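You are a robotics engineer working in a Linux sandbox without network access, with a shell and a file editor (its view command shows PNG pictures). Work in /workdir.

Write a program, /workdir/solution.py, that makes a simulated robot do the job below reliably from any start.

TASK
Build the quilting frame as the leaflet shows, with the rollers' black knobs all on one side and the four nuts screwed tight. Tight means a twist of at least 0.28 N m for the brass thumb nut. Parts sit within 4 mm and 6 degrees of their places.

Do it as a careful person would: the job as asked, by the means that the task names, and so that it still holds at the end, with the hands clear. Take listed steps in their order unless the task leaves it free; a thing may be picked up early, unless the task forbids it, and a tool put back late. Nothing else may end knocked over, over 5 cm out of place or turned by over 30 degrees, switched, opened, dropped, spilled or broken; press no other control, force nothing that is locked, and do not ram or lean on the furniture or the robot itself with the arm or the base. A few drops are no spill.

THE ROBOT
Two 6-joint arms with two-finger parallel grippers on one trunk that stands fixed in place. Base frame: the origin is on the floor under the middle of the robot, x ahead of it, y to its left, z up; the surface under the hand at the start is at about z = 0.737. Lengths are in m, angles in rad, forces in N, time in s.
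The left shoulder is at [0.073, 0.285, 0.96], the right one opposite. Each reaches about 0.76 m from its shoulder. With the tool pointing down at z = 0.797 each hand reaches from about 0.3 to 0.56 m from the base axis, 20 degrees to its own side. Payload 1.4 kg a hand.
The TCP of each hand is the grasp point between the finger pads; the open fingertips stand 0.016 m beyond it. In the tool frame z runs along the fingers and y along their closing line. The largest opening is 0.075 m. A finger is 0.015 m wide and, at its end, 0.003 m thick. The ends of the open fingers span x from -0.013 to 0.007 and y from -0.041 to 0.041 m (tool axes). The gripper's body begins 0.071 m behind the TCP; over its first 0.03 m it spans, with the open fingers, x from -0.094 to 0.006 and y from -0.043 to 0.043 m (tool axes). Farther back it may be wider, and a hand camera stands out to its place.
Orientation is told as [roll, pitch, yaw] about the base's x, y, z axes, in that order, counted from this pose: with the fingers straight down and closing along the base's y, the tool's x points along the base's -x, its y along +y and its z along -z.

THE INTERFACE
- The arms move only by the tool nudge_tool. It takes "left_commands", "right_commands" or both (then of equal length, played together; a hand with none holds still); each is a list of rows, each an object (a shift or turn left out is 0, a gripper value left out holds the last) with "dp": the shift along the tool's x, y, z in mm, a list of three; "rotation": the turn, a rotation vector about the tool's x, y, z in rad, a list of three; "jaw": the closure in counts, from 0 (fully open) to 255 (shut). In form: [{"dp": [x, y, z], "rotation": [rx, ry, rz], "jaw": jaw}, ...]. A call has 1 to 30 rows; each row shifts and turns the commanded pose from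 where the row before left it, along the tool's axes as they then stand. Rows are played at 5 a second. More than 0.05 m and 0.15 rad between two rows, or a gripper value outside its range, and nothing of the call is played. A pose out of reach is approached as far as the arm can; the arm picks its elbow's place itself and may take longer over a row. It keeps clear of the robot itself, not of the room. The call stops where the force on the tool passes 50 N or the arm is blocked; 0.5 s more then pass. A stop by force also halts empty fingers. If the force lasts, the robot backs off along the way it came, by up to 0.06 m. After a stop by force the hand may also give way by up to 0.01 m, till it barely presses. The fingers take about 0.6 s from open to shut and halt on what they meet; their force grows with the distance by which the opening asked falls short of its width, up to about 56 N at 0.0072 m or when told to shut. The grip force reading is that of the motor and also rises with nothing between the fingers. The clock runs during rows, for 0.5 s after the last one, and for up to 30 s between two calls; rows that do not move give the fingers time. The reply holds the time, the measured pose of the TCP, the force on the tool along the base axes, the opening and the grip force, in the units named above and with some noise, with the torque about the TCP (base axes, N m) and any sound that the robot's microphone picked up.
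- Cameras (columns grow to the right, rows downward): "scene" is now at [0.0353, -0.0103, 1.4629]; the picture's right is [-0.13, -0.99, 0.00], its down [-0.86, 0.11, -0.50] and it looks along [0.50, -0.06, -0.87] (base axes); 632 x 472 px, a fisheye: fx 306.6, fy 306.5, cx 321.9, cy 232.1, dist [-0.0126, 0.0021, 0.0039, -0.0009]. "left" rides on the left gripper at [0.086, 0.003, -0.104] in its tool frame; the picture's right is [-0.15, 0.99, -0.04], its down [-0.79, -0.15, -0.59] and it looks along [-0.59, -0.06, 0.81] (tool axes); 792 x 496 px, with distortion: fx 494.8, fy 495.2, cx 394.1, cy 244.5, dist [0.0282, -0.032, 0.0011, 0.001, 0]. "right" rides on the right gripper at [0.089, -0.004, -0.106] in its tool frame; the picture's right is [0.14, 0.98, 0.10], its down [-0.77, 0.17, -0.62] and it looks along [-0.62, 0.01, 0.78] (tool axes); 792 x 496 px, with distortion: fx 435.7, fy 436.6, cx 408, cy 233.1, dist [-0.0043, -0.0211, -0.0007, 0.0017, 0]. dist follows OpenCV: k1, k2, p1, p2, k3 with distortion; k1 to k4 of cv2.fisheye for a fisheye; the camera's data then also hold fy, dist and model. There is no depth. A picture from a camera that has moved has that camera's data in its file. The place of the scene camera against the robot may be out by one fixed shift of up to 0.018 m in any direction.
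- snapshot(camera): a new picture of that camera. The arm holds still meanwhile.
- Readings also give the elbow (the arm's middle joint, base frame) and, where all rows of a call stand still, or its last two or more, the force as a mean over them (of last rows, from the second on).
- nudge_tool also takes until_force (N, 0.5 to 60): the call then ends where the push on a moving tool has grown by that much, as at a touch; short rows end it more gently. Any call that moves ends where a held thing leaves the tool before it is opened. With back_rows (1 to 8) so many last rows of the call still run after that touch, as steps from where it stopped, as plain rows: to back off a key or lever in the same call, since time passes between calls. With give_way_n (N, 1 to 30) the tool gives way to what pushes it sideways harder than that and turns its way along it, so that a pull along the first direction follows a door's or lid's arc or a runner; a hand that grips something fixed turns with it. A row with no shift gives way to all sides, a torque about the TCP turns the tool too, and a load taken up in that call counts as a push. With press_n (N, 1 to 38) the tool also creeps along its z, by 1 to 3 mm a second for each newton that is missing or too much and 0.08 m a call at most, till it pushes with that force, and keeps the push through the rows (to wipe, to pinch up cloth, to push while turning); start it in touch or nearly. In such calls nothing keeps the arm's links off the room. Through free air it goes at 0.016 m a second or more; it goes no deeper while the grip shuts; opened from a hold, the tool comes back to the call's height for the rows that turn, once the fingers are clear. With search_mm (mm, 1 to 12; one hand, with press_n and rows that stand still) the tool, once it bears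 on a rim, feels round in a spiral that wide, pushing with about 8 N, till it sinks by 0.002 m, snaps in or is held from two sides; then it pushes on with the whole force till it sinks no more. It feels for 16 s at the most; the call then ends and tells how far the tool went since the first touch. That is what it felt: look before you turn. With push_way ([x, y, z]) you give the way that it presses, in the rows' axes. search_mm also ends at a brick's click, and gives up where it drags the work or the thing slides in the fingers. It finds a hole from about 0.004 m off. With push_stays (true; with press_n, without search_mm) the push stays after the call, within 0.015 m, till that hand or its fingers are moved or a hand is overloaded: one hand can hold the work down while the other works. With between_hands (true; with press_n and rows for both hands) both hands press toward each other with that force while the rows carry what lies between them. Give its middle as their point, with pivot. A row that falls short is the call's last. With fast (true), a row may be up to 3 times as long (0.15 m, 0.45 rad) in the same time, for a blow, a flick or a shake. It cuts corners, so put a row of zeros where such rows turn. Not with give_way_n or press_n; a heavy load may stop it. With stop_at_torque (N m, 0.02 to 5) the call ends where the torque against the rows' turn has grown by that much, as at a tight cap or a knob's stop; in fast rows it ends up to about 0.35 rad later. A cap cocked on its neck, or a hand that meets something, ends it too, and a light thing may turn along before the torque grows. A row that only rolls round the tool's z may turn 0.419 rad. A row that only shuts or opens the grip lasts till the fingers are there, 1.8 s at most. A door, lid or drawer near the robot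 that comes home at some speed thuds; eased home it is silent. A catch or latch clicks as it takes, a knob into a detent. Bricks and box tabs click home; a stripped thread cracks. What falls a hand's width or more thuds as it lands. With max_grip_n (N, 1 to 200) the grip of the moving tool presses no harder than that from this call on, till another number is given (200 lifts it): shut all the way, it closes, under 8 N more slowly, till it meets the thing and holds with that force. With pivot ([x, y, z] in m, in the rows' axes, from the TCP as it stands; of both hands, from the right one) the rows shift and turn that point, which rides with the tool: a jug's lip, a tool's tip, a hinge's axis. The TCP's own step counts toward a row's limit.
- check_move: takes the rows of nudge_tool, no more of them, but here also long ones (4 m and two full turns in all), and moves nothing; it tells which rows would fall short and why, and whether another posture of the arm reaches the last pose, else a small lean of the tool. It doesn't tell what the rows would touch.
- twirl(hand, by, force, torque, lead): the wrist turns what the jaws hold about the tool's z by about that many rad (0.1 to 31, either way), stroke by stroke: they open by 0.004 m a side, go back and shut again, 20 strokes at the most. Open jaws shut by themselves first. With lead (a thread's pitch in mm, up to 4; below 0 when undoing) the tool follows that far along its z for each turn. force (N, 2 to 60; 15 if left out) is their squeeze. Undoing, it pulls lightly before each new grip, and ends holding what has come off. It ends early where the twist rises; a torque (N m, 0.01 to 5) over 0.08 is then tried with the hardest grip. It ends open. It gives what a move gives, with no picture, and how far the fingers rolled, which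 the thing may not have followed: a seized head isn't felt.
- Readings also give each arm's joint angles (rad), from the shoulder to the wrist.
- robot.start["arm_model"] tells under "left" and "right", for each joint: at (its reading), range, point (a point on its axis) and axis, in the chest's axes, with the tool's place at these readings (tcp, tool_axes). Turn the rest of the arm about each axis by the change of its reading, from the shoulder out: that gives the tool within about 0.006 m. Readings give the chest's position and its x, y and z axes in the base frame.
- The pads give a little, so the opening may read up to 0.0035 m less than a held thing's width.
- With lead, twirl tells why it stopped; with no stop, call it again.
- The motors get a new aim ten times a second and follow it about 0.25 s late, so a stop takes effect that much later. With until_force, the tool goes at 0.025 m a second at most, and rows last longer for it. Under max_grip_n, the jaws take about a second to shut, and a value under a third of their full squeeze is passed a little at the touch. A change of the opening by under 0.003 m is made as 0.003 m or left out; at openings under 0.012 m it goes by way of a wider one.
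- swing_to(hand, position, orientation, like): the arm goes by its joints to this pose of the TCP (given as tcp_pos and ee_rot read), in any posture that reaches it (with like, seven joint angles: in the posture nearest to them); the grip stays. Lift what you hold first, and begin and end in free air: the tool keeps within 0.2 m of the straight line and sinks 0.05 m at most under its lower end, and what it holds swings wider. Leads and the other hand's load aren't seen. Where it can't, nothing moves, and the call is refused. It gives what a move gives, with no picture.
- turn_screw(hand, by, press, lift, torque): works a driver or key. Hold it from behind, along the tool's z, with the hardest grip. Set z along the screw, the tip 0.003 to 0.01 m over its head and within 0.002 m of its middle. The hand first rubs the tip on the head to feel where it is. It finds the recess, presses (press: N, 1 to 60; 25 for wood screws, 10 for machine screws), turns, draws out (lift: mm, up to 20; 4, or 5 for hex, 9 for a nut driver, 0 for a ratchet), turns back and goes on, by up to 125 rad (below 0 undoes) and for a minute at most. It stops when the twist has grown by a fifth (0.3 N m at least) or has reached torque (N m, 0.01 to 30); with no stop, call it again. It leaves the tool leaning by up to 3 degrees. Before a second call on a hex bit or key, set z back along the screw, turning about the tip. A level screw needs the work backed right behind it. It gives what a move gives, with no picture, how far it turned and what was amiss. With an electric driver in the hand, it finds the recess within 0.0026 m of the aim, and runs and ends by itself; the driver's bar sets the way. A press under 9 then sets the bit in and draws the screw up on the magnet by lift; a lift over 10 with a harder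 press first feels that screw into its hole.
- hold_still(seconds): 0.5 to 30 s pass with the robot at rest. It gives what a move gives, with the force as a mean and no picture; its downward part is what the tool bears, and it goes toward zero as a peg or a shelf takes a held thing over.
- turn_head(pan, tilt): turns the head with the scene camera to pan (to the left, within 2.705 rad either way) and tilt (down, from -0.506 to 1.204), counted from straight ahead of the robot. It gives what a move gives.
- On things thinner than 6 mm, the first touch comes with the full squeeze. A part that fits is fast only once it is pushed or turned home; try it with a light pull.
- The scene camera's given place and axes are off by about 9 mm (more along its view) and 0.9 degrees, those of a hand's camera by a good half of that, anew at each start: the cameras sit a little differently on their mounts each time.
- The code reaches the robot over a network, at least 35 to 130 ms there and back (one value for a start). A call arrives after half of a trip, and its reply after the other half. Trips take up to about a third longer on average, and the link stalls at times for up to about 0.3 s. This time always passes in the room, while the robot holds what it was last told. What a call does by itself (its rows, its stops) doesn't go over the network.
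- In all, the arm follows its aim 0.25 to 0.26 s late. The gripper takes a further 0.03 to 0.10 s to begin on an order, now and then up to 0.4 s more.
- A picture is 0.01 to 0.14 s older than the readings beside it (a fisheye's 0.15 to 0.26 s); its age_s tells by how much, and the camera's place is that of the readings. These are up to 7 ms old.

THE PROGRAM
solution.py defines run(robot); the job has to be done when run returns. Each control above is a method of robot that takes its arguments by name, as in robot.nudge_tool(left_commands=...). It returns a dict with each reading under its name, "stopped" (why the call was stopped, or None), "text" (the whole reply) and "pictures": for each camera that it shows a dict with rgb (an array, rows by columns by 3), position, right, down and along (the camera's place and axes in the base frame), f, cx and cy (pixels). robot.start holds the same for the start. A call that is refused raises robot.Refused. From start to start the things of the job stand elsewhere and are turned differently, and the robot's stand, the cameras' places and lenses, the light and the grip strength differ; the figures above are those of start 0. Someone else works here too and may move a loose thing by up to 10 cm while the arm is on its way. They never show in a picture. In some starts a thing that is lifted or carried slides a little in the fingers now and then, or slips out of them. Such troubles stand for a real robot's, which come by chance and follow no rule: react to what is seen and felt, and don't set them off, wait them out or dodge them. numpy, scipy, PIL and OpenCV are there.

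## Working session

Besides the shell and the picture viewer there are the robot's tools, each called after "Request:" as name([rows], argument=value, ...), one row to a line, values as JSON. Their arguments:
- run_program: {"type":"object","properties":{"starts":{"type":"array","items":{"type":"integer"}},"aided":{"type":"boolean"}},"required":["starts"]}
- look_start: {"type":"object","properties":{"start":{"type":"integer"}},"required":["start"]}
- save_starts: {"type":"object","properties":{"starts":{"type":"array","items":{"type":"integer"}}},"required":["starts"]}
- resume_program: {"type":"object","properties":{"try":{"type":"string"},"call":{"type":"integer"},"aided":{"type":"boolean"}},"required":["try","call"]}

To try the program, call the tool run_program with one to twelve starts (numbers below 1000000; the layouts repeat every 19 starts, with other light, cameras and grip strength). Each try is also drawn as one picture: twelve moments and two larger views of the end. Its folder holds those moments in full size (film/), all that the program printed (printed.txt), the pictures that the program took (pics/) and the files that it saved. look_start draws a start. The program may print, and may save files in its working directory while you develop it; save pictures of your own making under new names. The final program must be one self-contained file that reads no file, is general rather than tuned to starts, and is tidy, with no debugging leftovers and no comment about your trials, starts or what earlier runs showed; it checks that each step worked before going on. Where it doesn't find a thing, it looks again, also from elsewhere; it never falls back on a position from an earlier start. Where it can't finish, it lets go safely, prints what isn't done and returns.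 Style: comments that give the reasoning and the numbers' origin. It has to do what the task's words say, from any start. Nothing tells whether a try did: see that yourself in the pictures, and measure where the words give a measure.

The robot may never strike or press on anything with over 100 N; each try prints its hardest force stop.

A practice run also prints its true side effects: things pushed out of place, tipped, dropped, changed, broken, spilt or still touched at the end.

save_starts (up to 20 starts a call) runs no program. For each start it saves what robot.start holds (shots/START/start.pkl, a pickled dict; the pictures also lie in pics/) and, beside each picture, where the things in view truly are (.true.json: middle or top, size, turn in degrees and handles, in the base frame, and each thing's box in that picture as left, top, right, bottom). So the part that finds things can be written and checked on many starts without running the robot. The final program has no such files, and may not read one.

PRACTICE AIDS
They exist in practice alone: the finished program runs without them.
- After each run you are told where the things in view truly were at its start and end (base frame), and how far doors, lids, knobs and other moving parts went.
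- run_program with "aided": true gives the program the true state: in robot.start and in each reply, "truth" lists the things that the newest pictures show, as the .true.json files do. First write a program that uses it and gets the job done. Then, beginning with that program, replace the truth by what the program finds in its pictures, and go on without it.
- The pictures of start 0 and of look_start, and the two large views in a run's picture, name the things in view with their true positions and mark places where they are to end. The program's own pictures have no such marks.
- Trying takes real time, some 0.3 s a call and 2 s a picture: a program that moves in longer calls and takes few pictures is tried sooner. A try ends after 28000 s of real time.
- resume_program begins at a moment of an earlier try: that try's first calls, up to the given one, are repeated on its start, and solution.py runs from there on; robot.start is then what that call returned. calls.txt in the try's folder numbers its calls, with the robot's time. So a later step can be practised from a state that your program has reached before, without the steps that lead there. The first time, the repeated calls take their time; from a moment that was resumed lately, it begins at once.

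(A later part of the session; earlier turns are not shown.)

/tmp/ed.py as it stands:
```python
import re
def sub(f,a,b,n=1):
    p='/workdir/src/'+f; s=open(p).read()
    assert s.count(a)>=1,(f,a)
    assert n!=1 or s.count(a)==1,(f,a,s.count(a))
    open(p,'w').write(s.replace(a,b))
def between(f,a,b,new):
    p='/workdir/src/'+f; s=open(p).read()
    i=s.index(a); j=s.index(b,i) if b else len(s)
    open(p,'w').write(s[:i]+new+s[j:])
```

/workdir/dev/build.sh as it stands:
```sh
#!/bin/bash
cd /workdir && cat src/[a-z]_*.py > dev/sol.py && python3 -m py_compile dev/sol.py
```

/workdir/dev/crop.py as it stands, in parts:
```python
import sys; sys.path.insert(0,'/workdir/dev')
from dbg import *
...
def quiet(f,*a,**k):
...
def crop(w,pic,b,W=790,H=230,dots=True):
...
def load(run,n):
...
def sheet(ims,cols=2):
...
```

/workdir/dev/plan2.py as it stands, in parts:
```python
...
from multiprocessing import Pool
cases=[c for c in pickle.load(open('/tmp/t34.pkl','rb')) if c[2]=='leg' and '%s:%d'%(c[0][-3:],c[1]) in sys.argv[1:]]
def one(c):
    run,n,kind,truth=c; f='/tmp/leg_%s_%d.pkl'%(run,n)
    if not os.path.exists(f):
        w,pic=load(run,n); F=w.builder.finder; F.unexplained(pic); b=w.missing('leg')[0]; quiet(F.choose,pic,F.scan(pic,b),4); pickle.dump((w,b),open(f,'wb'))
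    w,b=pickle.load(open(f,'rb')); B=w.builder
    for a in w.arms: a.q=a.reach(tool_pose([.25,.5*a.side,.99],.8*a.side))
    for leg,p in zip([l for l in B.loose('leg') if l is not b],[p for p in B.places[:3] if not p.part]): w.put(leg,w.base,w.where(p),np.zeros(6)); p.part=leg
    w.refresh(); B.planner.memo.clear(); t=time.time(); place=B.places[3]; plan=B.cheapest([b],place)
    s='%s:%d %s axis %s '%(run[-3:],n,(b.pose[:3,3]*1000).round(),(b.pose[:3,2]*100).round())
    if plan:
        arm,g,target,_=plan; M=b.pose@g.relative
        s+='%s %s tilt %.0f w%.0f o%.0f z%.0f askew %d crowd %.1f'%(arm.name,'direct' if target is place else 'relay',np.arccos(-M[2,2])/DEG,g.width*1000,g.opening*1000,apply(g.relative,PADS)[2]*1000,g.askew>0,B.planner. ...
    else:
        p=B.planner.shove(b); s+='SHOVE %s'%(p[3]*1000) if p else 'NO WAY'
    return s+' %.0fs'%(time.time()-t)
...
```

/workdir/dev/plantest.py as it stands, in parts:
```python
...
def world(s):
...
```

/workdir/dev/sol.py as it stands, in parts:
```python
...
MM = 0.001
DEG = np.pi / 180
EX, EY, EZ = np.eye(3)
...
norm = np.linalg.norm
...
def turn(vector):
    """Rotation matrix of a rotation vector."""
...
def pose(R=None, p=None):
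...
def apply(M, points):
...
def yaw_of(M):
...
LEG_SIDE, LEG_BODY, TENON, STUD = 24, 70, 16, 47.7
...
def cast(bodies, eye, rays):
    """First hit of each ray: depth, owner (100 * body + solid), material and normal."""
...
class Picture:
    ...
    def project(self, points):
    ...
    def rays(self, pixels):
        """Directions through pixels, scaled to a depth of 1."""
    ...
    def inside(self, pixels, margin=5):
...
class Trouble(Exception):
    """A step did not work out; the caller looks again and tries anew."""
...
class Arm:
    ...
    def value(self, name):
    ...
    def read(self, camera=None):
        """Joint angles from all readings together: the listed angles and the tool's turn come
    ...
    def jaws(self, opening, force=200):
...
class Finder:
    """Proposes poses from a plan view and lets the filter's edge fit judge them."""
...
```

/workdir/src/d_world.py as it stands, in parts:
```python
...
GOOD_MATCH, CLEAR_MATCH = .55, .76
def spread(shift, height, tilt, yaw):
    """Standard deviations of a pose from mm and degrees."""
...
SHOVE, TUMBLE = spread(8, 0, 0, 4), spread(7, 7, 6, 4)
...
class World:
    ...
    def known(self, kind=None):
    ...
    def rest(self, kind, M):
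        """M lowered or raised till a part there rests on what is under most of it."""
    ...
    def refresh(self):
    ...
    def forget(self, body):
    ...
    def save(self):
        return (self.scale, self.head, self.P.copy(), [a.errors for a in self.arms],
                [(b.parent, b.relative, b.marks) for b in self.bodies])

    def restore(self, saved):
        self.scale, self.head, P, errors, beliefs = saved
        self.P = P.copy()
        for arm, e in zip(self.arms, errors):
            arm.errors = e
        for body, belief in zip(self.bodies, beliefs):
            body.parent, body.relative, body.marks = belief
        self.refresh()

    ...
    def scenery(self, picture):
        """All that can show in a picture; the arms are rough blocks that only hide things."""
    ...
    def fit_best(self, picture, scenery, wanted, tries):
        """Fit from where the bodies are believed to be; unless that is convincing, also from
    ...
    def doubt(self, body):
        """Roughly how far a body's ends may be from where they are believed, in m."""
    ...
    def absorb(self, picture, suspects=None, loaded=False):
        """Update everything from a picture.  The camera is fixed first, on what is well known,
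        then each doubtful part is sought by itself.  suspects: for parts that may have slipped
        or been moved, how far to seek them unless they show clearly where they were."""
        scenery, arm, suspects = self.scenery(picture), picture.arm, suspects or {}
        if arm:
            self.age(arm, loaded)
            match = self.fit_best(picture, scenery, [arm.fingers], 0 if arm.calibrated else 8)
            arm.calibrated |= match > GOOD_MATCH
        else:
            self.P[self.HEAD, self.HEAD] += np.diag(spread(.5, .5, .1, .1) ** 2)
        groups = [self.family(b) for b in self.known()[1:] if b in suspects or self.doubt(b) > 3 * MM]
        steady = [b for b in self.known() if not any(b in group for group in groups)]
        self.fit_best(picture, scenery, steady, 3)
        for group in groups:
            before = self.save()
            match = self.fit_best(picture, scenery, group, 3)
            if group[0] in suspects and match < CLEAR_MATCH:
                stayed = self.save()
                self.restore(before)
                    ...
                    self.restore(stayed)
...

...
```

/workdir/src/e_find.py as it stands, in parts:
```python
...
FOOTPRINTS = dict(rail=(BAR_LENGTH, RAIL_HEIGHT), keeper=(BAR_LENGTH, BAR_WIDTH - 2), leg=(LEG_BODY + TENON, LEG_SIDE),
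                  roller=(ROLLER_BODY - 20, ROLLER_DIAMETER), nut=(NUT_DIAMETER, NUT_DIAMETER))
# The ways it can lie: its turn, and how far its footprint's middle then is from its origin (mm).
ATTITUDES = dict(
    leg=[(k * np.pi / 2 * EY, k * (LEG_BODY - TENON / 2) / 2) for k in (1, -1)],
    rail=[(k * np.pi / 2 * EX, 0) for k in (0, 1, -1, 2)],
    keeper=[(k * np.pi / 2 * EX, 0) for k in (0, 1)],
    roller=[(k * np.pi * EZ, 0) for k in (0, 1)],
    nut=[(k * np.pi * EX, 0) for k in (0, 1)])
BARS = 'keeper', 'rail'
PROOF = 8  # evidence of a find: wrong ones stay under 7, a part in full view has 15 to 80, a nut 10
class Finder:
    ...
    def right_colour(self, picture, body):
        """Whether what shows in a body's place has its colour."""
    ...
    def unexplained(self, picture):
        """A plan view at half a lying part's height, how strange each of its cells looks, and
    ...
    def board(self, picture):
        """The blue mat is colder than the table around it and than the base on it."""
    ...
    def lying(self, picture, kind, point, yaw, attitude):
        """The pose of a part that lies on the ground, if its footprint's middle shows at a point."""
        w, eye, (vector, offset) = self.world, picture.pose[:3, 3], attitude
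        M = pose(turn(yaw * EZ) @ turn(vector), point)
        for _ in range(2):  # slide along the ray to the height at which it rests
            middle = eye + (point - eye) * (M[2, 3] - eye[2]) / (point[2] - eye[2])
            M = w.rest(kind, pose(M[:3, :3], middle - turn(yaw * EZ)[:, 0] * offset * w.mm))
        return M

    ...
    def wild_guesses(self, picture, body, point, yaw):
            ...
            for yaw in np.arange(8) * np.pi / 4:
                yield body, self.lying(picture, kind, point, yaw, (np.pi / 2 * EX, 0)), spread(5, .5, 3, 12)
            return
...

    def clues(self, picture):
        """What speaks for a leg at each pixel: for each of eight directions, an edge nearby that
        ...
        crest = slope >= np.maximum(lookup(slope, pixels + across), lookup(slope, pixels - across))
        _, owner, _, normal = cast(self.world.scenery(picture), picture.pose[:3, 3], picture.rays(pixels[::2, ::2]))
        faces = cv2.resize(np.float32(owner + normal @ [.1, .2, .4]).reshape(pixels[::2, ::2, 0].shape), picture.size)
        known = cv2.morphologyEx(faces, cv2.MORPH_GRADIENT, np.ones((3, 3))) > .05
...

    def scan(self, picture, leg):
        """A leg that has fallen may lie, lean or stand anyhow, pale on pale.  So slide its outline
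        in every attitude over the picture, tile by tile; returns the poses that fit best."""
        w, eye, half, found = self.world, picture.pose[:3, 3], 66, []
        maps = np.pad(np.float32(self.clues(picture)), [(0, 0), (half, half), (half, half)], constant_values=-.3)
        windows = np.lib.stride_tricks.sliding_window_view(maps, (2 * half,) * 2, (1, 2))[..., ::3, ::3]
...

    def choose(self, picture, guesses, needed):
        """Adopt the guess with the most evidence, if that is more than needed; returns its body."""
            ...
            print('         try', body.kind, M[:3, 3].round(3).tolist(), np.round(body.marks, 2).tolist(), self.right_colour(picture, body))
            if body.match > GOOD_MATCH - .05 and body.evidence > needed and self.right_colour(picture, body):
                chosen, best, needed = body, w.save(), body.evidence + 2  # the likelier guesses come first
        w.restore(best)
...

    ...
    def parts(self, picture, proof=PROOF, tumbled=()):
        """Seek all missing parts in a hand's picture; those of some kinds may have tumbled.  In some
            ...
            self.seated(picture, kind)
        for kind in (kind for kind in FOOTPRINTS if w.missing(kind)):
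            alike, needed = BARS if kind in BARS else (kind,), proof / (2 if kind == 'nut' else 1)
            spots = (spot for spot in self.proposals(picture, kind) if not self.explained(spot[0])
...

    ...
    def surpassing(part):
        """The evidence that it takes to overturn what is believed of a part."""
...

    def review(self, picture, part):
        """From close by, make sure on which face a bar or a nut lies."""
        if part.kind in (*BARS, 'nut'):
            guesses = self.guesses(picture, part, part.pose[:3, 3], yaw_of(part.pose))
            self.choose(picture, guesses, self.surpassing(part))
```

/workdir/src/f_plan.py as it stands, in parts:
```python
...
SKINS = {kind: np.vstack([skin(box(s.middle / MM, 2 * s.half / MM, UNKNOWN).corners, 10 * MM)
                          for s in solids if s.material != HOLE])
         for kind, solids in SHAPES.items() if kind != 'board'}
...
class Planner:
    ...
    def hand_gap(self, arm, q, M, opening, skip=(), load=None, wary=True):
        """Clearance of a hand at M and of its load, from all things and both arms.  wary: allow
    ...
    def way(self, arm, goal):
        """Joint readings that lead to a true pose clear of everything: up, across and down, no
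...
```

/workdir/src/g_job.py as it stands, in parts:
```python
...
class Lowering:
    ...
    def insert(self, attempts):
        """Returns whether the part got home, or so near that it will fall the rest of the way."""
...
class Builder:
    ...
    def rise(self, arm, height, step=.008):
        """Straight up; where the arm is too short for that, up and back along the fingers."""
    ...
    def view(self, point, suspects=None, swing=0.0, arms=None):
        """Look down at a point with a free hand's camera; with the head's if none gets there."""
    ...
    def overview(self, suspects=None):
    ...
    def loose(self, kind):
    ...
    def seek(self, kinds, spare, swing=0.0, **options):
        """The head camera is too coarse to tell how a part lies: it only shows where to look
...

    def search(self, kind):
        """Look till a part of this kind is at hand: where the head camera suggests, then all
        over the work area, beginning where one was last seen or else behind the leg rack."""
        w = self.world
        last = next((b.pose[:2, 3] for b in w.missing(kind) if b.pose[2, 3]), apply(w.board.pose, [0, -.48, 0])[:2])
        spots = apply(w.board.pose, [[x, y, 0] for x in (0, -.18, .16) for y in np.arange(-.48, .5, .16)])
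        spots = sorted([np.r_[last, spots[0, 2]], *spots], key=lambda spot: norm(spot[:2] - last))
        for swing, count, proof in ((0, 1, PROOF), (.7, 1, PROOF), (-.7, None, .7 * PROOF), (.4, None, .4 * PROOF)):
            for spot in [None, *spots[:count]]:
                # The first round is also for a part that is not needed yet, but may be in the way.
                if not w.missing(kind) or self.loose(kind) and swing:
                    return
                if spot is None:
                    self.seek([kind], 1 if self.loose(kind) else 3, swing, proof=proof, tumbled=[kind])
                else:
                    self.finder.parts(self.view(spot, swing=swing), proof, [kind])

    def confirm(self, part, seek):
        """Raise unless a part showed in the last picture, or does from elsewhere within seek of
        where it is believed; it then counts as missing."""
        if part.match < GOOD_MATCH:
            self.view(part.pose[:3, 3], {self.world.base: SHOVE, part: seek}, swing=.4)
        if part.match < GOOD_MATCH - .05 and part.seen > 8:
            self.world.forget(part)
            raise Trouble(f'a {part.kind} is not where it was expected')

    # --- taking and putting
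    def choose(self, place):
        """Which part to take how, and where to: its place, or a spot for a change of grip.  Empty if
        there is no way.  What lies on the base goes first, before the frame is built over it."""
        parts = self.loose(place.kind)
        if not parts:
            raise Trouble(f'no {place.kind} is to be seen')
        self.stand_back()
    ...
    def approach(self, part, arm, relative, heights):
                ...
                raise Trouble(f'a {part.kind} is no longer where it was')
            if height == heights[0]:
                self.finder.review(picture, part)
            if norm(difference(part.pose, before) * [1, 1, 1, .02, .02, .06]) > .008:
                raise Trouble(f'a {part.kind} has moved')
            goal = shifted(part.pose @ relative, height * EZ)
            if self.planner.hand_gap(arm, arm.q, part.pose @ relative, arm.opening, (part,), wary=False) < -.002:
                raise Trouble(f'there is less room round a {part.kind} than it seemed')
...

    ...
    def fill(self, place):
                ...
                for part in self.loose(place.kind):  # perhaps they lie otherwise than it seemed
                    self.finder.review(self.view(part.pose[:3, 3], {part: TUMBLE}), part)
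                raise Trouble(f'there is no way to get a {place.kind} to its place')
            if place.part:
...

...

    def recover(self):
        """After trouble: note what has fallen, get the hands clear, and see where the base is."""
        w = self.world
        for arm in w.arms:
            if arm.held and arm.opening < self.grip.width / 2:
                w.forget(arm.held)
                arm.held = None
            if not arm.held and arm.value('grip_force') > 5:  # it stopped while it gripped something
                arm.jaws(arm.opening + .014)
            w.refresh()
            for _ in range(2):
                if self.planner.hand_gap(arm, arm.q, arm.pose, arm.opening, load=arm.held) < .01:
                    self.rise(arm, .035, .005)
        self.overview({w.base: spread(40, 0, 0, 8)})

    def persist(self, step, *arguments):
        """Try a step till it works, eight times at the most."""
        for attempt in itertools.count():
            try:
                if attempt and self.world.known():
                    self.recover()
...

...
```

```bash
cd /workdir && cat > /tmp/e1.py <<'EOF'
import sys; sys.path.insert(0,'/workdir/dev')
from ed import *
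f='e_find.py'
sub(f,"""    leg=[(k * np.pi / 2 * EY, k * (LEG_BODY - TENON / 2) / 2) for k in (1, -1)],
    rail=[(k * np.pi / 2 * EX, 0) for k in (0, 1, -1, 2)],
    keeper=[(k * np.pi / 2 * EX, 0) for k in (0, 1)],
    roller=[(k * np.pi * EZ, 0) for k in (0, 1)],
    nut=[(k * np.pi * EX, 0) for k in (0, 1)])""","""rail=[k * np.pi / 2 * EX for k in (0, 1, -1, 2)], keeper=[0 * EX, np.pi / 2 * EX],
                 roller=[0 * EZ, np.pi * EZ], nut=[0 * EX, np.pi * EX])""")
sub(f,"ATTITUDES = dict(\n","ATTITUDES = dict(")
sub(f,"# The ways it can lie: its turn, and how far its footprint's middle then is from its origin (mm).","# The turns that bring it onto each face on which it can lie.")
sub(f,"""        \"\"\"The pose of a part that lies on the ground, if its footprint's middle shows at a point.\"\"\"
        w, eye, (vector, offset) = self.world, picture.pose[:3, 3], attitude
        M = pose(turn(yaw * EZ) @ turn(vector), point)
        for _ in range(2):  # slide along the ray to the height at which it rests
            middle = eye + (point - eye) * (M[2, 3] - eye[2]) / (point[2] - eye[2])
            M = w.rest(kind, pose(M[:3, :3], middle - turn(yaw * EZ)[:, 0] * offset * w.mm))
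""","""        \"\"\"The pose of a part that lies on the ground, if its middle shows at a point.\"\"\"
        eye, M = picture.pose[:3, 3], pose(turn(yaw * EZ) @ turn(attitude), point)
        for _ in range(2):  # slide along the ray to the height at which it rests
            middle = eye + (point - eye) * (M[2, 3] - eye[2]) / (point[2] - eye[2])
            M = self.world.rest(kind, pose(M[:3, :3], middle))
""")
sub(f,"yaw, (np.pi / 2 * EX, 0)), spread","yaw, np.pi / 2 * EX), spread")
sub(f,"def clues(self, picture):","def clues(self, picture, leg):")
sub(f,"""        _, owner, _, normal = cast(self.world.scenery(picture), picture.pose[:3, 3], picture.rays(pixels[::2, ::2]))
""","""        scenery = [body for body in self.world.scenery(picture) if body is not leg]
        _, owner, _, normal = cast(scenery, picture.pose[:3, 3], picture.rays(pixels[::2, ::2]))
""")
sub(f,"""        w, eye, half, found = self.world, picture.pose[:3, 3], 66, []
        maps = np.pad(np.float32(self.clues(picture)),""","""        if picture.fisheye or picture.arm not in self.mat_colours:
            return
        w, eye, half, found = self.world, picture.pose[:3, 3], 66, []
        maps = np.pad(np.float32(self.clues(picture, leg)),""")
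sub(f,"tile by tile; returns the poses that fit best.","tile by tile; the poses that fit best are the guesses.")
sub(f,"""    def choose(self, picture, guesses, needed):""","""    def doubles(self, picture, body):
        \"\"\"Whether most of a body's place in a picture is that of another part of its kind.\"\"\"
        eye, others = picture.pose[:3, 3], [b for b in self.world.known(body.kind) if b is not body]
        core = .8 * SKINS[body.kind] + .2 * body.bounds[0]
        return (cast(others, eye, apply(body.pose, core * body.scale) - eye)[1] >= 0).mean() > .7

    def choose(self, picture, guesses, needed):""")
sub(f,"""            if body.match > GOOD_MATCH - .05 and body.evidence > needed and self.right_colour(picture, body):
""","""            shows = body.match > GOOD_MATCH - .05 and body.evidence > needed
            if shows and self.right_colour(picture, body) and not self.doubles(picture, body):
""")
sub(f,"""        for kind in (kind for kind in FOOTPRINTS if w.missing(kind)):
""","""        if 'leg' in tumbled and w.missing('leg'):
            self.unexplained(picture)
            self.choose(picture, self.scan(picture, w.missing('leg')[0]), 1.3 * proof)
        for kind in (kind for kind in ATTITUDES if w.missing(kind)):
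""")
between(f,"    def review(self, picture, part):",None,'''    def review(self, picture, part):
        """From close by, make sure on which face a bar or a nut lies, and how a fallen leg does."""
        if part.kind in (*BARS, 'nut'):
            guesses = self.guesses(picture, part, part.pose[:3, 3], yaw_of(part.pose))
            self.choose(picture, guesses, self.surpassing(part))
        elif part.kind == 'leg' and part.match < CLEAR_MATCH and part.pose[2, 2] < np.cos(3 * DEG):
            self.choose(picture, self.scan(picture, part), max(self.surpassing(part), 1.3 * PROOF))


''')
f='d_world.py'
sub(f,"""        self.fit_best(picture, scenery, steady, 3)
        for group in groups:
""","""        for group in [steady, *groups]:
""")
f='g_job.py'
between(f,"    def search(self, kind):","    def confirm(",'''    def search(self, kind):
        """Look till a part of this kind is at hand: where one was last seen or else behind the leg
        rack, then where the head camera suggests, then all over the work area."""
        w = self.world
        last = next((b.pose[:2, 3] for b in w.missing(kind) if b.pose[2, 3]), apply(w.board.pose, [0, -.48, 0])[:2])
        spots = apply(w.board.pose, [[x, y, 0] for x in (0, -.18, .16) for y in np.arange(-.48, .5, .16)])
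        spots = [np.r_[last, spots[0, 2]], None, *sorted(spots, key=lambda spot: norm(spot[:2] - last))]
        for swing, count, proof in ((0, 2, PROOF), (.7, 2, PROOF), (-.7, None, .7 * PROOF), (.4, None, .4 * PROOF)):
            for spot in spots[:count]:
                missing = w.missing(kind)
                # The first round is also for a part that is not needed yet, but may be in the way.
                if not missing or self.loose(kind) and swing:
                    return
                if spot is None:
                    self.seek([kind], 1 if self.loose(kind) else 3, swing, proof=proof, tumbled=[kind])
                else:
                    self.finder.parts(self.view(spot, swing=swing), proof, [kind])
                for part in missing:
                    if part.parent and w.doubt(part) > 2 * MM:  # one picture does not tell how high it lies
                        self.examine(part, swing - np.copysign(1, swing))

    def examine(self, part, swing=0.0):
        """Look anew how a part lies; it counts as missing unless it shows."""
        self.finder.review(self.view(apply(part.pose, part.bounds[0]), {part: TUMBLE}, swing), part)
        if self.gone(part):
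            self.world.forget(part)

    @staticmethod
    def gone(part):
        """Whether a part should have shown in the last picture, and did not."""
        return part.match < GOOD_MATCH - .05 and part.seen > 8

''')
sub(f,"""        if part.match < GOOD_MATCH - .05 and part.seen > 8:
            self.world.forget(part)
            raise Trouble(f'a {part.kind} is not where""","""        if self.gone(part):
            self.world.forget(part)
            raise Trouble(f'a {part.kind} is not where""")
sub(f,"""            if part.match < GOOD_MATCH - .05 and part.seen > 8:
                w.forget(part)
                raise Trouble(f'a {part.kind} is no longer where it was')
            if height == heights[0]:
                self.finder.review(picture, part)
""","""            if height == heights[0]:
                self.finder.review(picture, part)
            if self.gone(part):
                w.forget(part)
                raise Trouble(f'a {part.kind} is no longer where it was')
""")
sub(f,"""                    self.finder.review(self.view(part.pose[:3, 3], {part: TUMBLE}), part)
""","""                    self.examine(part)
""")
between(f,"    def recover(self):","    def persist(",'''    def recover(self):
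        """After trouble: note what has fallen, get the hands clear, and see where board and base are."""
        w = self.world
        for arm in w.arms:
            lost = arm.held and arm.opening < self.grip.width / 2
            if lost:
                w.forget(arm.held)
                arm.held = None
            if not arm.held and arm.value('grip_force') > 5:  # it stopped while it gripped something
                arm.jaws(arm.opening + .014)
            w.refresh()
            # What has slipped may still stand between the fingers: a leg in its rack is 0.14 m high.
            if lost and (short := w.board.pose[2, 3] + .175 - arm.pose[2, 3]) > .005:
                self.rise(arm, short)
            for _ in range(2):
                if self.planner.hand_gap(arm, arm.q, arm.pose, arm.opening, load=arm.held) < .01:
                    self.rise(arm, .035, .005)
        self.overview({w.board: spread(20, 0, 0, 3), w.base: spread(40, 0, 0, 8)})

''')
EOF
python3 /tmp/e1.py && tail -5 src/e_find.py | cat -A | tail -4 | cut -c1-60; dev/build.sh; grep -n "def raised" -A22 src/f_plan.py; cat dev/crop.py | head -50
```

```text
        elif part.kind == 'leg' and part.match < CLEAR_MATCH
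            self.choose(picture, self.scan(picture, part), m
$
$
442:    def raised(arm, q, M, height, inward):
443-        """The posture with the tool lifted to a height; by the shoulder alone if out of reach."""
444-        out = np.r_[M[:2, 3] - arm.foot, 0]
445-        rise = max(0, height - M[2, 3])
446-        lifted = arm.reach(shifted(M, rise * EZ - inward * unit(out) * np.sign(norm(out) - .38)))
447-        return q - np.eye(6)[1] * min(rise / norm(out), q[1]) if lifted is None else lifted
448-
449-    @staticmethod
450-    def eased(arm, corners):
451-        """Rows through some postures, at most about 28 mm apart and shorter toward each end."""
452-        path = []
453-        for a, b in zip(corners, corners[1:]):
454-            length = max(norm(arm.chain(a)[0][:3, 3] - arm.chain(b)[0][:3, 3]), .25 * abs(b - a).max())
455-            count = int(np.ceil(length / .018))
456-            path += [a + (b - a) * (1 - np.cos(np.pi * (i + 1) / count)) / 2 for i in range(count)]
457-        return path or [corners[-1]]
458-
459-
import sys; sys.path.insert(0,'/workdir/dev')
from dbg import *
import dbg
def quiet(f,*a,**k):
    so=sys.stdout; sys.stdout=open('/dev/null','w')
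    try: return f(*a,**k)
    finally: sys.stdout=so
def crop(w,pic,b,W=790,H=230,dots=True):
    px=pic.project(apply(b.pose,SKINS[b.kind]*w.scale)); lo,hi=px.min(0),px.max(0); c=(lo+hi)/2; sc=min(W/(hi[0]-lo[0]+24),H/(hi[1]-lo[1]+16)); s=-sc if pic.arm else sc
    A=np.array([[s,0,W/2-s*c[0]],[0,s,H/2-s*c[1]]]); im=cv2.warpAffine(np.uint8(pic.rgb[...,::-1]),A,(W,H),flags=cv2.INTER_CUBIC)
    E=Edges(pic,w.scenery(pic),[b])
    if len(E.pixels) and dots:
        o,wt=E.candidates(pic,4); _,bel=nearest_edges(o,wt,0*o[:,0],1.2)
        for p,x,st in zip(E.pixels,bel,E.strength): cv2.circle(im,tuple(((A[:,:2]@p+A[:,2])*16).round().astype(int)),int(12+20*st),(0,255,0) if x>.4 else (0,0,255),-1,cv2.LINE_AA,4)
    return im
def fit_at(w,pic,kind,p,yaw,att):
    for b in w.known(kind):
        if norm(b.pose[:2,3]-p[:2])<.04: w.forget(b)
    F=Finder(w); b=w.missing(kind)[0]; sp=min(F.proposals(pic,kind),key=lambda s:norm(s[0][:2]-p[:2])); M=F.attitudes(pic,kind,*sp)[att]
    leans=np.ptp(w.floors(apply(M,SKINS[kind]*w.scale)))>MM
    w.put(b,w.board,M,spread(5,.5+3*leans,6*leans,2.5)); w.fit_best(pic,w.scenery(pic),[b],6); w.aim_camera(pic); return b
def load(run,n):
    w,pic,a,k=loadlook(run,n); dbg._absorb(w,pic,*a,**k); return w,pic
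def sheet(ims,cols=2):
    ims+=[0*ims[0]]*(-len(ims)%cols); cv2.imwrite('/workdir/pics/a.png',np.vstack([np.hstack(ims[i:i+cols]) for i in range(0,len(ims),cols)]))
```

```bash
cd /workdir && grep -n "save()\|restore(" dev/dbg.py; cat > /tmp/e2.py <<'EOF'
import sys; sys.path.insert(0,'/workdir/dev')
from ed import *
sub('d_world.py',"[(b.parent, b.relative, b.marks) for b in self.bodies]","[(b.parent, b.relative, b.pose, b.marks) for b in self.bodies]")
sub('d_world.py',"body.parent, body.relative, body.marks = belief","body.parent, body.relative, body.pose, body.marks = belief")
EOF
python3 /tmp/e2.py; dev/build.sh
cat > dev/scan3.py <<'EOF'
import sys; sys.path.insert(0,'/workdir/dev')
from crop import *
from multiprocessing import Pool
cases=[c for c in pickle.load(open('/tmp/t34.pkl','rb')) if c[2]=='leg' and not(c[0][-3:]=='216' and c[1]>100)]
def one(c):
    run,n,kind,truth=c
    w,pic=load(run,n); F=Finder(w,[]); F.mat_colours=w.builder.finder.mat_colours; F.unexplained(pic)
    if pic.fisheye or not w.missing('leg'): return
    vis=[(c,t) for c,t in truth if norm(c-pic.pose[:3,3])<.5 and pic.inside(pic.project(c),30)]
    b=w.missing('leg')[0]; f=quiet(F.choose,pic,F.scan(pic,b),4)
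    if not f: return '%s:%d %s'%(run[-3:],n,'MISS' if vis else 'none'),None
    c,t=min(truth,key=lambda x:norm(x[0]-b.pose[:3,3])) if truth else (0*EZ,0); e=(apply(b.pose,[0,0,.0508*w.scale])-c)*1000; te=np.arccos(b.pose[2,2])/DEG
    bad=norm(e)>12 or abs(te-t)>10; im=crop(w,pic,b,260,200); cv2.putText(im,'%s:%d'%(run[-3:],n),(5,15),0,.5,(0,255,255),1)
    return '%s:%d %s%.0f m%.2f e%.0f d%.1f'%(run[-3:],n,('BAD ' if vis else 'FALSE ')*int(bad),norm(e),b.match,b.evidence,w.doubt(b)*1000),im if bad else None
print(len(cases)); t0=time.time()
R=[r for r in Pool(2).map(one,cases,1) if r]; print(*[r[0] for r in R],sep='; '); ims=[r[1] for r in R if r[1] is not None]
if ims: sheet(ims,6)
print(time.time()-t0)
EOF
timeout 560 python3 dev/scan3.py
```

```text
52
209:54 7 m0.82 e29 d5.0; 209:126 2 m0.77 e20 d3.2; 209:193 2 m0.84 e17 d3.4; 209:306 6 m0.85 e17 d6.7; 209:308 3 m0.82 e24 d6.6; 211:49 7 m0.88 e24 d4.9; 211:162 BAD 59 m0.71 e7 d9.6; 211:235 8 m0.84 e21 d4.1; 211:237 7 m0.86 e19 d4.3; 211:297 7 m0.86 e21 d4.2; 211:313 7 m0.86 e23 d3.9; 212:56 6 m0.82 e36 d5.0; 212:185 3 m0.88 e21 d5.1; 212:246 2 m0.86 e42 d5.4; 213:184 1 m0.80 e19 d4.4; 213:249 3 m0.78 e14 d7.3; 213:251 8 m0.80 e14 d7.0; 216:51 3 m0.86 e29 d3.1; 217:54 none; 217:57 none; 217:149 3 m0.80 e17 d5.6; 217:153 none; 218:67 5 m0.85 e21 d4.6; 218:92 5 m0.82 e22 d4.6; 218:212 8 m0.84 e16 d6.3; 218:217 none; 218:297 5 m0.76 e18 d4.7; 218:358 BAD 27 m0.60 e13 d6.5; 218:378 BAD 28 m0.61 e6 d8.3; 221:49 none; 221:54 BAD 456 m0.62 e5 d9.3; 221:175 none; 221:177 none; 221:258 6 m0.82 e27 d4.2; 221:262 none; 221:339 5 m0.81 e26 d4.3; 221:417 4 m0.83 e29 d4.1; 223:48 9 m0.87 e21 d6.6; 223:169 BAD 19 m0.81 e14 d6.9; 223:244 1 m0.85 e22 d4.2; 224:53 4 m0.79 e24 d5.0; 224:187 4 m0.80 e17 d4.3; 224:264 2 m0.81 e15 d4.4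; 226:48 6 m0.86 e9 d11.0; 226:52 FALSE 914 m0.63 e7 d8.1; 226:180 10 m0.87 e34 d4.9; 226:184 FALSE 920 m0.57 e10 d6.5; 227:60 3 m0.79 e31 d4.1; 227:131 none; 227:136 5 m0.82 e17 d4.8; 227:207 none; 227:212 5 m0.87 e30 d5.7
254.25347757339478
```

```bash
cd /workdir && (timeout 570 python3 dev/mock.py 3 1 6 > /tmp/m3.txt 2>&1 & timeout 570 python3 dev/mock.py 7 2 12 > /tmp/m7.txt 2>&1; wait); grep -v "^   " /tmp/m3.txt | grep -v "^  look\|^TAKE\|^SCREW" | tail -8 | cut -c1-200; grep -v "^   " /tmp/m7.txt | grep -v "^  look\|^TAKE\|^SCREW"| tail -8 | cut -c1-200
```

```text
! CRASH >     'srcSz' is [1 x 1]
real 94 s, cpu 93 s
robot time 361.59999999999275
! CRASH >     'srcSz' is [1 x 1]
real 144 s, cpu 142 s
robot time 651.6000000000105
```

```bash
cd /workdir && tail -5 /tmp/m3.txt | cut -c1-200; grep -n "log.txt\|chdir" dev/mock.py dev/dbg.py | head; ls -dt /tmp/mock* | head -3
```

```text
! CRASH >     'srcSz' is [1 x 1]
real 94 s, cpu 93 s
robot time 361.59999999999275
dev/mock.py:83:    n=int(sys.argv[1]); d='/tmp/mock%d'%n; os.system('rm -rf %s; mkdir %s'%(d,d)); os.chdir(d)
dev/dbg.py:136:        out=sys.stdout; sys.stdout=open('log.txt','w',buffering=1); t=time.time()
dev/dbg.py:142:            print(*[l.strip()[:110] for l in open('log.txt') if l.startswith(('Trying','Giving','Not done','The ','!'))][-12:],'real %.0f s, cpu %.0f s'%(time.time()-t,time.process_time()),sep='\n')
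/tmp/mock7
/tmp/mock3
/tmp/mockd
```

```bash
cd /workdir && tail -24 /tmp/mock3/log.txt | cut -c1-200; sed -n 1,60p src/b_pic.py
```

```text
  File "/workdir/dev/sol.py", line 679, in nudge
    reply = self.link.call('nudge_tool', **{self.name + '_commands': rows}, **options)
  File "/workdir/dev/sol.py", line 527, in call
    reply = getattr(self.robot, name)(**arguments)
  File "/workdir/dev/dbg.py", line 19, in f
    try: r=getattr(s.robot,n)(**k)
           ~~~~~~~~~~~~~~~~~~^^^^^
  File "/workdir/dev/mock.py", line 63, in nudge_tool
    s.aim[a]=s.aim[a]@pose(turn(dr),dp); s.go(a); s.t+=.2
                                         ~~~~^^^
  File "/workdir/dev/mock.py", line 31, in go
    s.drop.remove(s.lifts); s.grab[a]=None; s.open[a]=0; R=turn(EZ*w.rng.uniform(0,6))@turn(ATTITUDES[b.kind][w.rng.integers(len(ATTITUDES[b.kind]))][0])
                                                                                       ~~~~^^^^^^^^^^^^^^^^^^^^^^^^^^^^^^^^^^^^^^^^^^^^^^^^^^^^^^^^^^^^^^
  File "/workdir/dev/sol.py", line 36, in turn
    return cv2.Rodrigues(np.array(vector, float))[0]
           ~~~~~~~~~~~~~^^^^^^^^^^^^^^^^^^^^^^^^^
cv2.error: OpenCV(4.12.0) /io/opencv/modules/calib3d/src/calibration_base.cpp:131: error: (-2:Unspecified error) in function 'void cv::Rodrigues(cv::InputArray, cv::OutputArray, cv::OutputArray)'
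> Input matrix must be 1x3 or 3x1 for a rotation vector, or 3x3 for a rotation matrix:
>     '((srcSz == Size(3, 1) || srcSz == Size(1, 3)) && srccn == 1) || (srcSz == Size(1, 1) && srccn == 3) || (srcSz == Size(3, 3) && srccn == 1)'
> where
>     'srcSz' is [1 x 1]


! CRASH >     'srcSz' is [1 x 1]
# ------------------------------------------------------------------------------------------
# Pictures
# ------------------------------------------------------------------------------------------
NEAR = .25  # m; the depth up to which a hand camera tells edges a millimetre apart
TONE_WEIGHT = np.array([1.0, 0.3])  # lightness counts less than warmth, as shadows change it


def tones_of(rgb):
    logs = np.log(rgb + 8)
    return np.stack([logs[..., 0] - logs[..., 2], logs[..., 1]], -1)


def lookup(image, pixels):
    return cv2.remap(image, pixels.astype(np.float32), None, cv2.INTER_LINEAR,
                     borderMode=cv2.BORDER_REPLICATE)


class Picture:
    def __init__(self, data, arm=None):
        axes = np.array([data['right'], data['down'], data['along']]).T
        self.read = pose(Rotation.from_matrix(axes).as_matrix(), data['position'])
        self.pose, self.arm = self.read, arm
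        self.focal = np.array([data['f'], data.get('fy', data['f'])])
        self.centre = np.array([data['cx'], data['cy']])
        self.fisheye = data.get('model') == 'fisheye'
        self.dist = np.array(data.get('dist', np.zeros(5)), float)
        self.rgb = np.asarray(data['rgb'], np.float32)
        self.tones = tones_of(self.rgb)
        self.size = np.array(self.rgb.shape[1::-1])
        self.blurs = {}

    def blurred(self, sigma):
        if sigma not in self.blurs:
            self.blurs[sigma] = cv2.GaussianBlur(self.tones, (0, 0), sigma)
        return self.blurs[sigma]

    def project(self, points):
        P = (np.asarray(points) - self.pose[:3, 3]) @ self.pose[:3, :3]
        z, k = np.maximum(P[..., 2], 1e-3), self.dist
        x, y = P[..., 0] / z, P[..., 1] / z
        if self.fisheye:
            r = np.hypot(x, y) + 1e-9
            t = np.arctan(r) ** 2
            gain = np.sqrt(t) * (1 + t * (k[0] + t * (k[1] + t * (k[2] + t * k[3])))) / r
            u, v = x * gain, y * gain
        else:
            t = np.minimum(x * x + y * y, 1.6)  # the polynomial folds back outside the picture
            gain = 1 + t * (k[0] + t * (k[1] + t * k[4]))
            u = x * gain + 2 * k[2] * x * y + k[3] * (t + 2 * x * x)
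            v = y * gain + 2 * k[3] * x * y + k[2] * (t + 2 * y * y)
        return np.stack([u, v], -1) * self.focal + self.centre

    def rays(self, pixels):
        """Directions through pixels, scaled to a depth of 1."""
        K = np.array([[self.focal[0], 0, self.centre[0]], [0, self.focal[1], self.centre[1]], EZ])
        undistort = cv2.fisheye.undistortPoints if self.fisheye else cv2.undistortPoints
        xy = undistort(np.array(pixels, float).reshape(-1, 1, 2), K, self.dist).reshape(-1, 2)
        return np.c_[xy, np.ones(len(xy))] @ self.pose[:3, :3].T

    def colours(self, pixels):
```

```bash
cd /workdir && python3 - <<'EOF'
s=open('dev/mock.py').read()
s=s.replace("turn(ATTITUDES[b.kind][w.rng.integers(len(ATTITUDES[b.kind]))][0])","turn((A:=ATTITUDES.get(b.kind,[np.pi/2*EY]))[w.rng.integers(len(A))])")
open('dev/mock.py','w').write(s)
EOF
grep -c ATTITUDES dev/mock.py; (timeout 570 python3 dev/mock.py 3 1 6 > /tmp/m3.txt 2>&1 & timeout 570 python3 dev/mock.py 7 2 12 > /tmp/m7.txt 2>&1; wait); tail -n 8 /tmp/m3.txt /tmp/m7.txt | cut -c1-200
```

```text
1
==> /tmp/m3.txt <==
Trying again, as the grip missed a rail.
Trying again, as the grip missed a rail.
Trying again, as the grip missed a rail.
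Trying again, as the grip missed a rail.
Giving up, as the grip missed a rail.
Not done: rail in place, roller in place, roller in place, roller in place, keeper in place, keeper in place, 
real 335 s, cpu 333 s
robot time 732.8000000000243

==> /tmp/m7.txt <==
Trying again, as there is no way to get a keeper to its place.
Trying again, as there is no way to get a keeper to its place.
Trying again, as there is no way to get a keeper to its place.
Trying again, as there is no way to get a keeper to its place.
Giving up, as there is no way to get a keeper to its place.
Not done: keeper in place, nut in place, nut in place, nut in place, nut in place.
real 193 s, cpu 190 s
robot time 758.6000000000316
```

```bash
cd /workdir && for n in 3 7; do grep -v "^   \|^  look" /tmp/mock$n/log.txt | cut -c1-130 | uniq -c | tail -32; done; sed -n 24,58p dev/mock.py
```

```text
      1 TAKE leg 0 left True 67.50004474825792 0.023010305894019867
      1 TAKE leg 1 right True 30.000056732133718 0.023027465150925536
      1 TAKE leg 2 right True 45.000015458302116 0.023010622349913017
      1 TAKE leg 3 right True 15.000985470080922 0.022988175200034953
      1 TAKE rail 4 left True 15.000000000213843 0.01916067638797473
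      1 TAKE rail 5 right True 22.50000000013835 0.019161470190442714
      1 ! dropped rail -1.0
      1 Trying again, as a rail slipped out of the fingers.
      1 TAKE rail 5 left False 22.500000000138336 0.01915972612346941
      1 TAKE rail 5 left False 30.000000000099238 0.027497077115636304
      1 Trying again, as the grip missed a rail.
      1 TAKE rail 5 left False 30.000000000099238 0.027500635239877957
      1 Trying again, as the grip missed a rail.
      1 TAKE rail 5 left False 30.000000000099273 0.02750230061526618
      1 Trying again, as the grip missed a rail.
      1 TAKE rail 5 left False 30.000000000099238 0.027503462250783272
      1 Trying again, as the grip missed a rail.
      1 TAKE rail 5 left False 30.000000000099238 0.02750423687920882
      1 Trying again, as the grip missed a rail.
      1 TAKE rail 5 left False 30.000000000099238 0.027505075333377624
      1 Trying again, as the grip missed a rail.
      1 TAKE rail 5 left False 30.000000000099238 0.027505536036705816
      1 Giving up, as the grip missed a rail.
      1 Not done: rail in place, roller in place, roller in place, roller in place, keeper in place, keeper in place, nut in place, nut in
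      1 TAKE leg 0 left True 52.5000018360158 0.02239113623470447
      1 TAKE leg 1 right True 30.000012818154133 0.02240924483092451
      1 TAKE leg 2 right True 52.500018375879975 0.02243046909995505
      1 TAKE leg 3 right True 15.000304605503198 0.02242272262993942
      1 TAKE rail 4 left True 15.000000000213843 0.018693248207113176
      1 TAKE rail 5 right True 22.500000000138403 0.01869210017227002
      1 TAKE roller 6 left True 15.000000000213843 0.022528742007731115
      1 TAKE roller 7 left True 15.000000000213843 0.022523906449937778
      1 TAKE roller 8 left True 15.000000000213843 0.022522656480767643
      1 TAKE keeper 9 right False 45.0000000000573 0.018688270123558823
      1 TAKE keeper 9 left True 15.000000000213843 0.01868904257475236
      1 TAKE keeper 10 right True 22.50000000013835 0.01868591116086479
      1 ! dropped keeper 1.0
      1 Trying again, as a keeper slipped out of the fingers.
      6 Trying again, as there is no way to get a keeper to its place.
      1 Giving up, as there is no way to get a keeper to its place.
      1 Not done: keeper in place, nut in place, nut in place, nut in place, nut in place.
        lo,hi=(a.lead_terms(s.q[a],k*np.ones(6))@LEADS.ravel() for k in(1,-1))
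        q=np.clip(s.q[a],t-lo,t-hi); a.play=np.clip(a.play+(q-a.q)/BACKLASH,-1,1); s.q[a]=a.q=q; w.refresh(); b=s.grab[a]
        if b in s.on:
            d=(y0-yaw_of(a.pose)+np.pi)%(2*np.pi)-np.pi; seat=(LEG_BODY+RAIL_HEIGHT+KEEPER_HEIGHT+NUT_HEIGHT/2)*MM
            if b.relative[2,3]>seat: b.relative=shifted(b.relative,-EZ*d*PITCH*MM/2/np.pi)
            else: s.on[b]=min(s.on[b]+d,s.force/100+.05); s.mom[a]=s.on[b]
        elif b and s.lifts in s.drop and b.pose[2,3]>w.board.pose[2,3]+.09:
            s.drop.remove(s.lifts); s.grab[a]=None; s.open[a]=0; R=turn(EZ*w.rng.uniform(0,6))@turn((A:=ATTITUDES.get(b.kind,[np.pi/2*EY]))[w.rng.integers(len(A))])
            w.put(b,w.board,w.rest(b.kind,pose(R,apply(w.base.pose,[0,0,.02]))),np.zeros(6)); print('! dropped',b.kind,b.pose[2,2])
    def jaw(s,a,o):
        w=s.w; b=s.grab[a]; s.t+=1
        if b and o>s.open[a]:
            s.grab[a]=None; s.mom[a]=0
            if b not in s.on:
                p=min((p for p in s.places if p.kind==b.kind),key=lambda p:norm((w.where(p)-b.pose)[:3,3]))
                if norm((w.where(p)-b.pose)[:3,3])<.016:
                    M=min((w.where(p)@S for S in symmetries(b.kind)),key=lambda M:norm(difference(M,b.pose))); print('   mock: set',difference(b.pose,M)*1000)
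                    w.put(b,w.base,M,np.zeros(6))
                    if b.kind=='nut': s.on[b]=0
                else:
                    up=b.pose[:3,:3]@max([*np.eye(3),*-np.eye(3)],key=lambda e:(b.pose[2,:3]@e)/abs(b.bounds[1]@e))
                    M=turned(b.pose,unit(np.cross(up,EZ))*np.arccos(min(1,up[2])),b.pose[:3,3]) if b.kind not in('leg','roller') else b.pose
                    w.put(b,w.board,M if M[2,3]>w.base.pose[2,3]+.06 else w.rest(b.kind,M),np.zeros(6))
        elif not b and o<s.open[a]:
            hit=lambda b:np.min([[cast([b],apply(a.pose,[x*MM,k*s.open[a]/2,z*MM]),[-k*a.pose[:3,1]])[0][0] for x in(-2,2,6) for z in(8,15)] for k in(1,-1)],1)
            for b in sorted(w.known()[2:],key=lambda b:hit(b).sum()):
                d=hit(b)
                if d.sum()<s.open[a]-o:
                    s.grab[a]=b; o=s.open[a]-d.sum()-.001
                    if b not in s.on: w.put(b,a,shifted(b.pose,a.pose[:3,1]*(d[0]-d[1])/2),np.zeros(6)); s.lifts+=1
                    break
        elif b: return
        s.open[a]=o
    def nudge_tool(s,left_commands=None,right_commands=None,max_grip_n=None,**k):
        if max_grip_n: s.force=min(max_grip_n,56)
```

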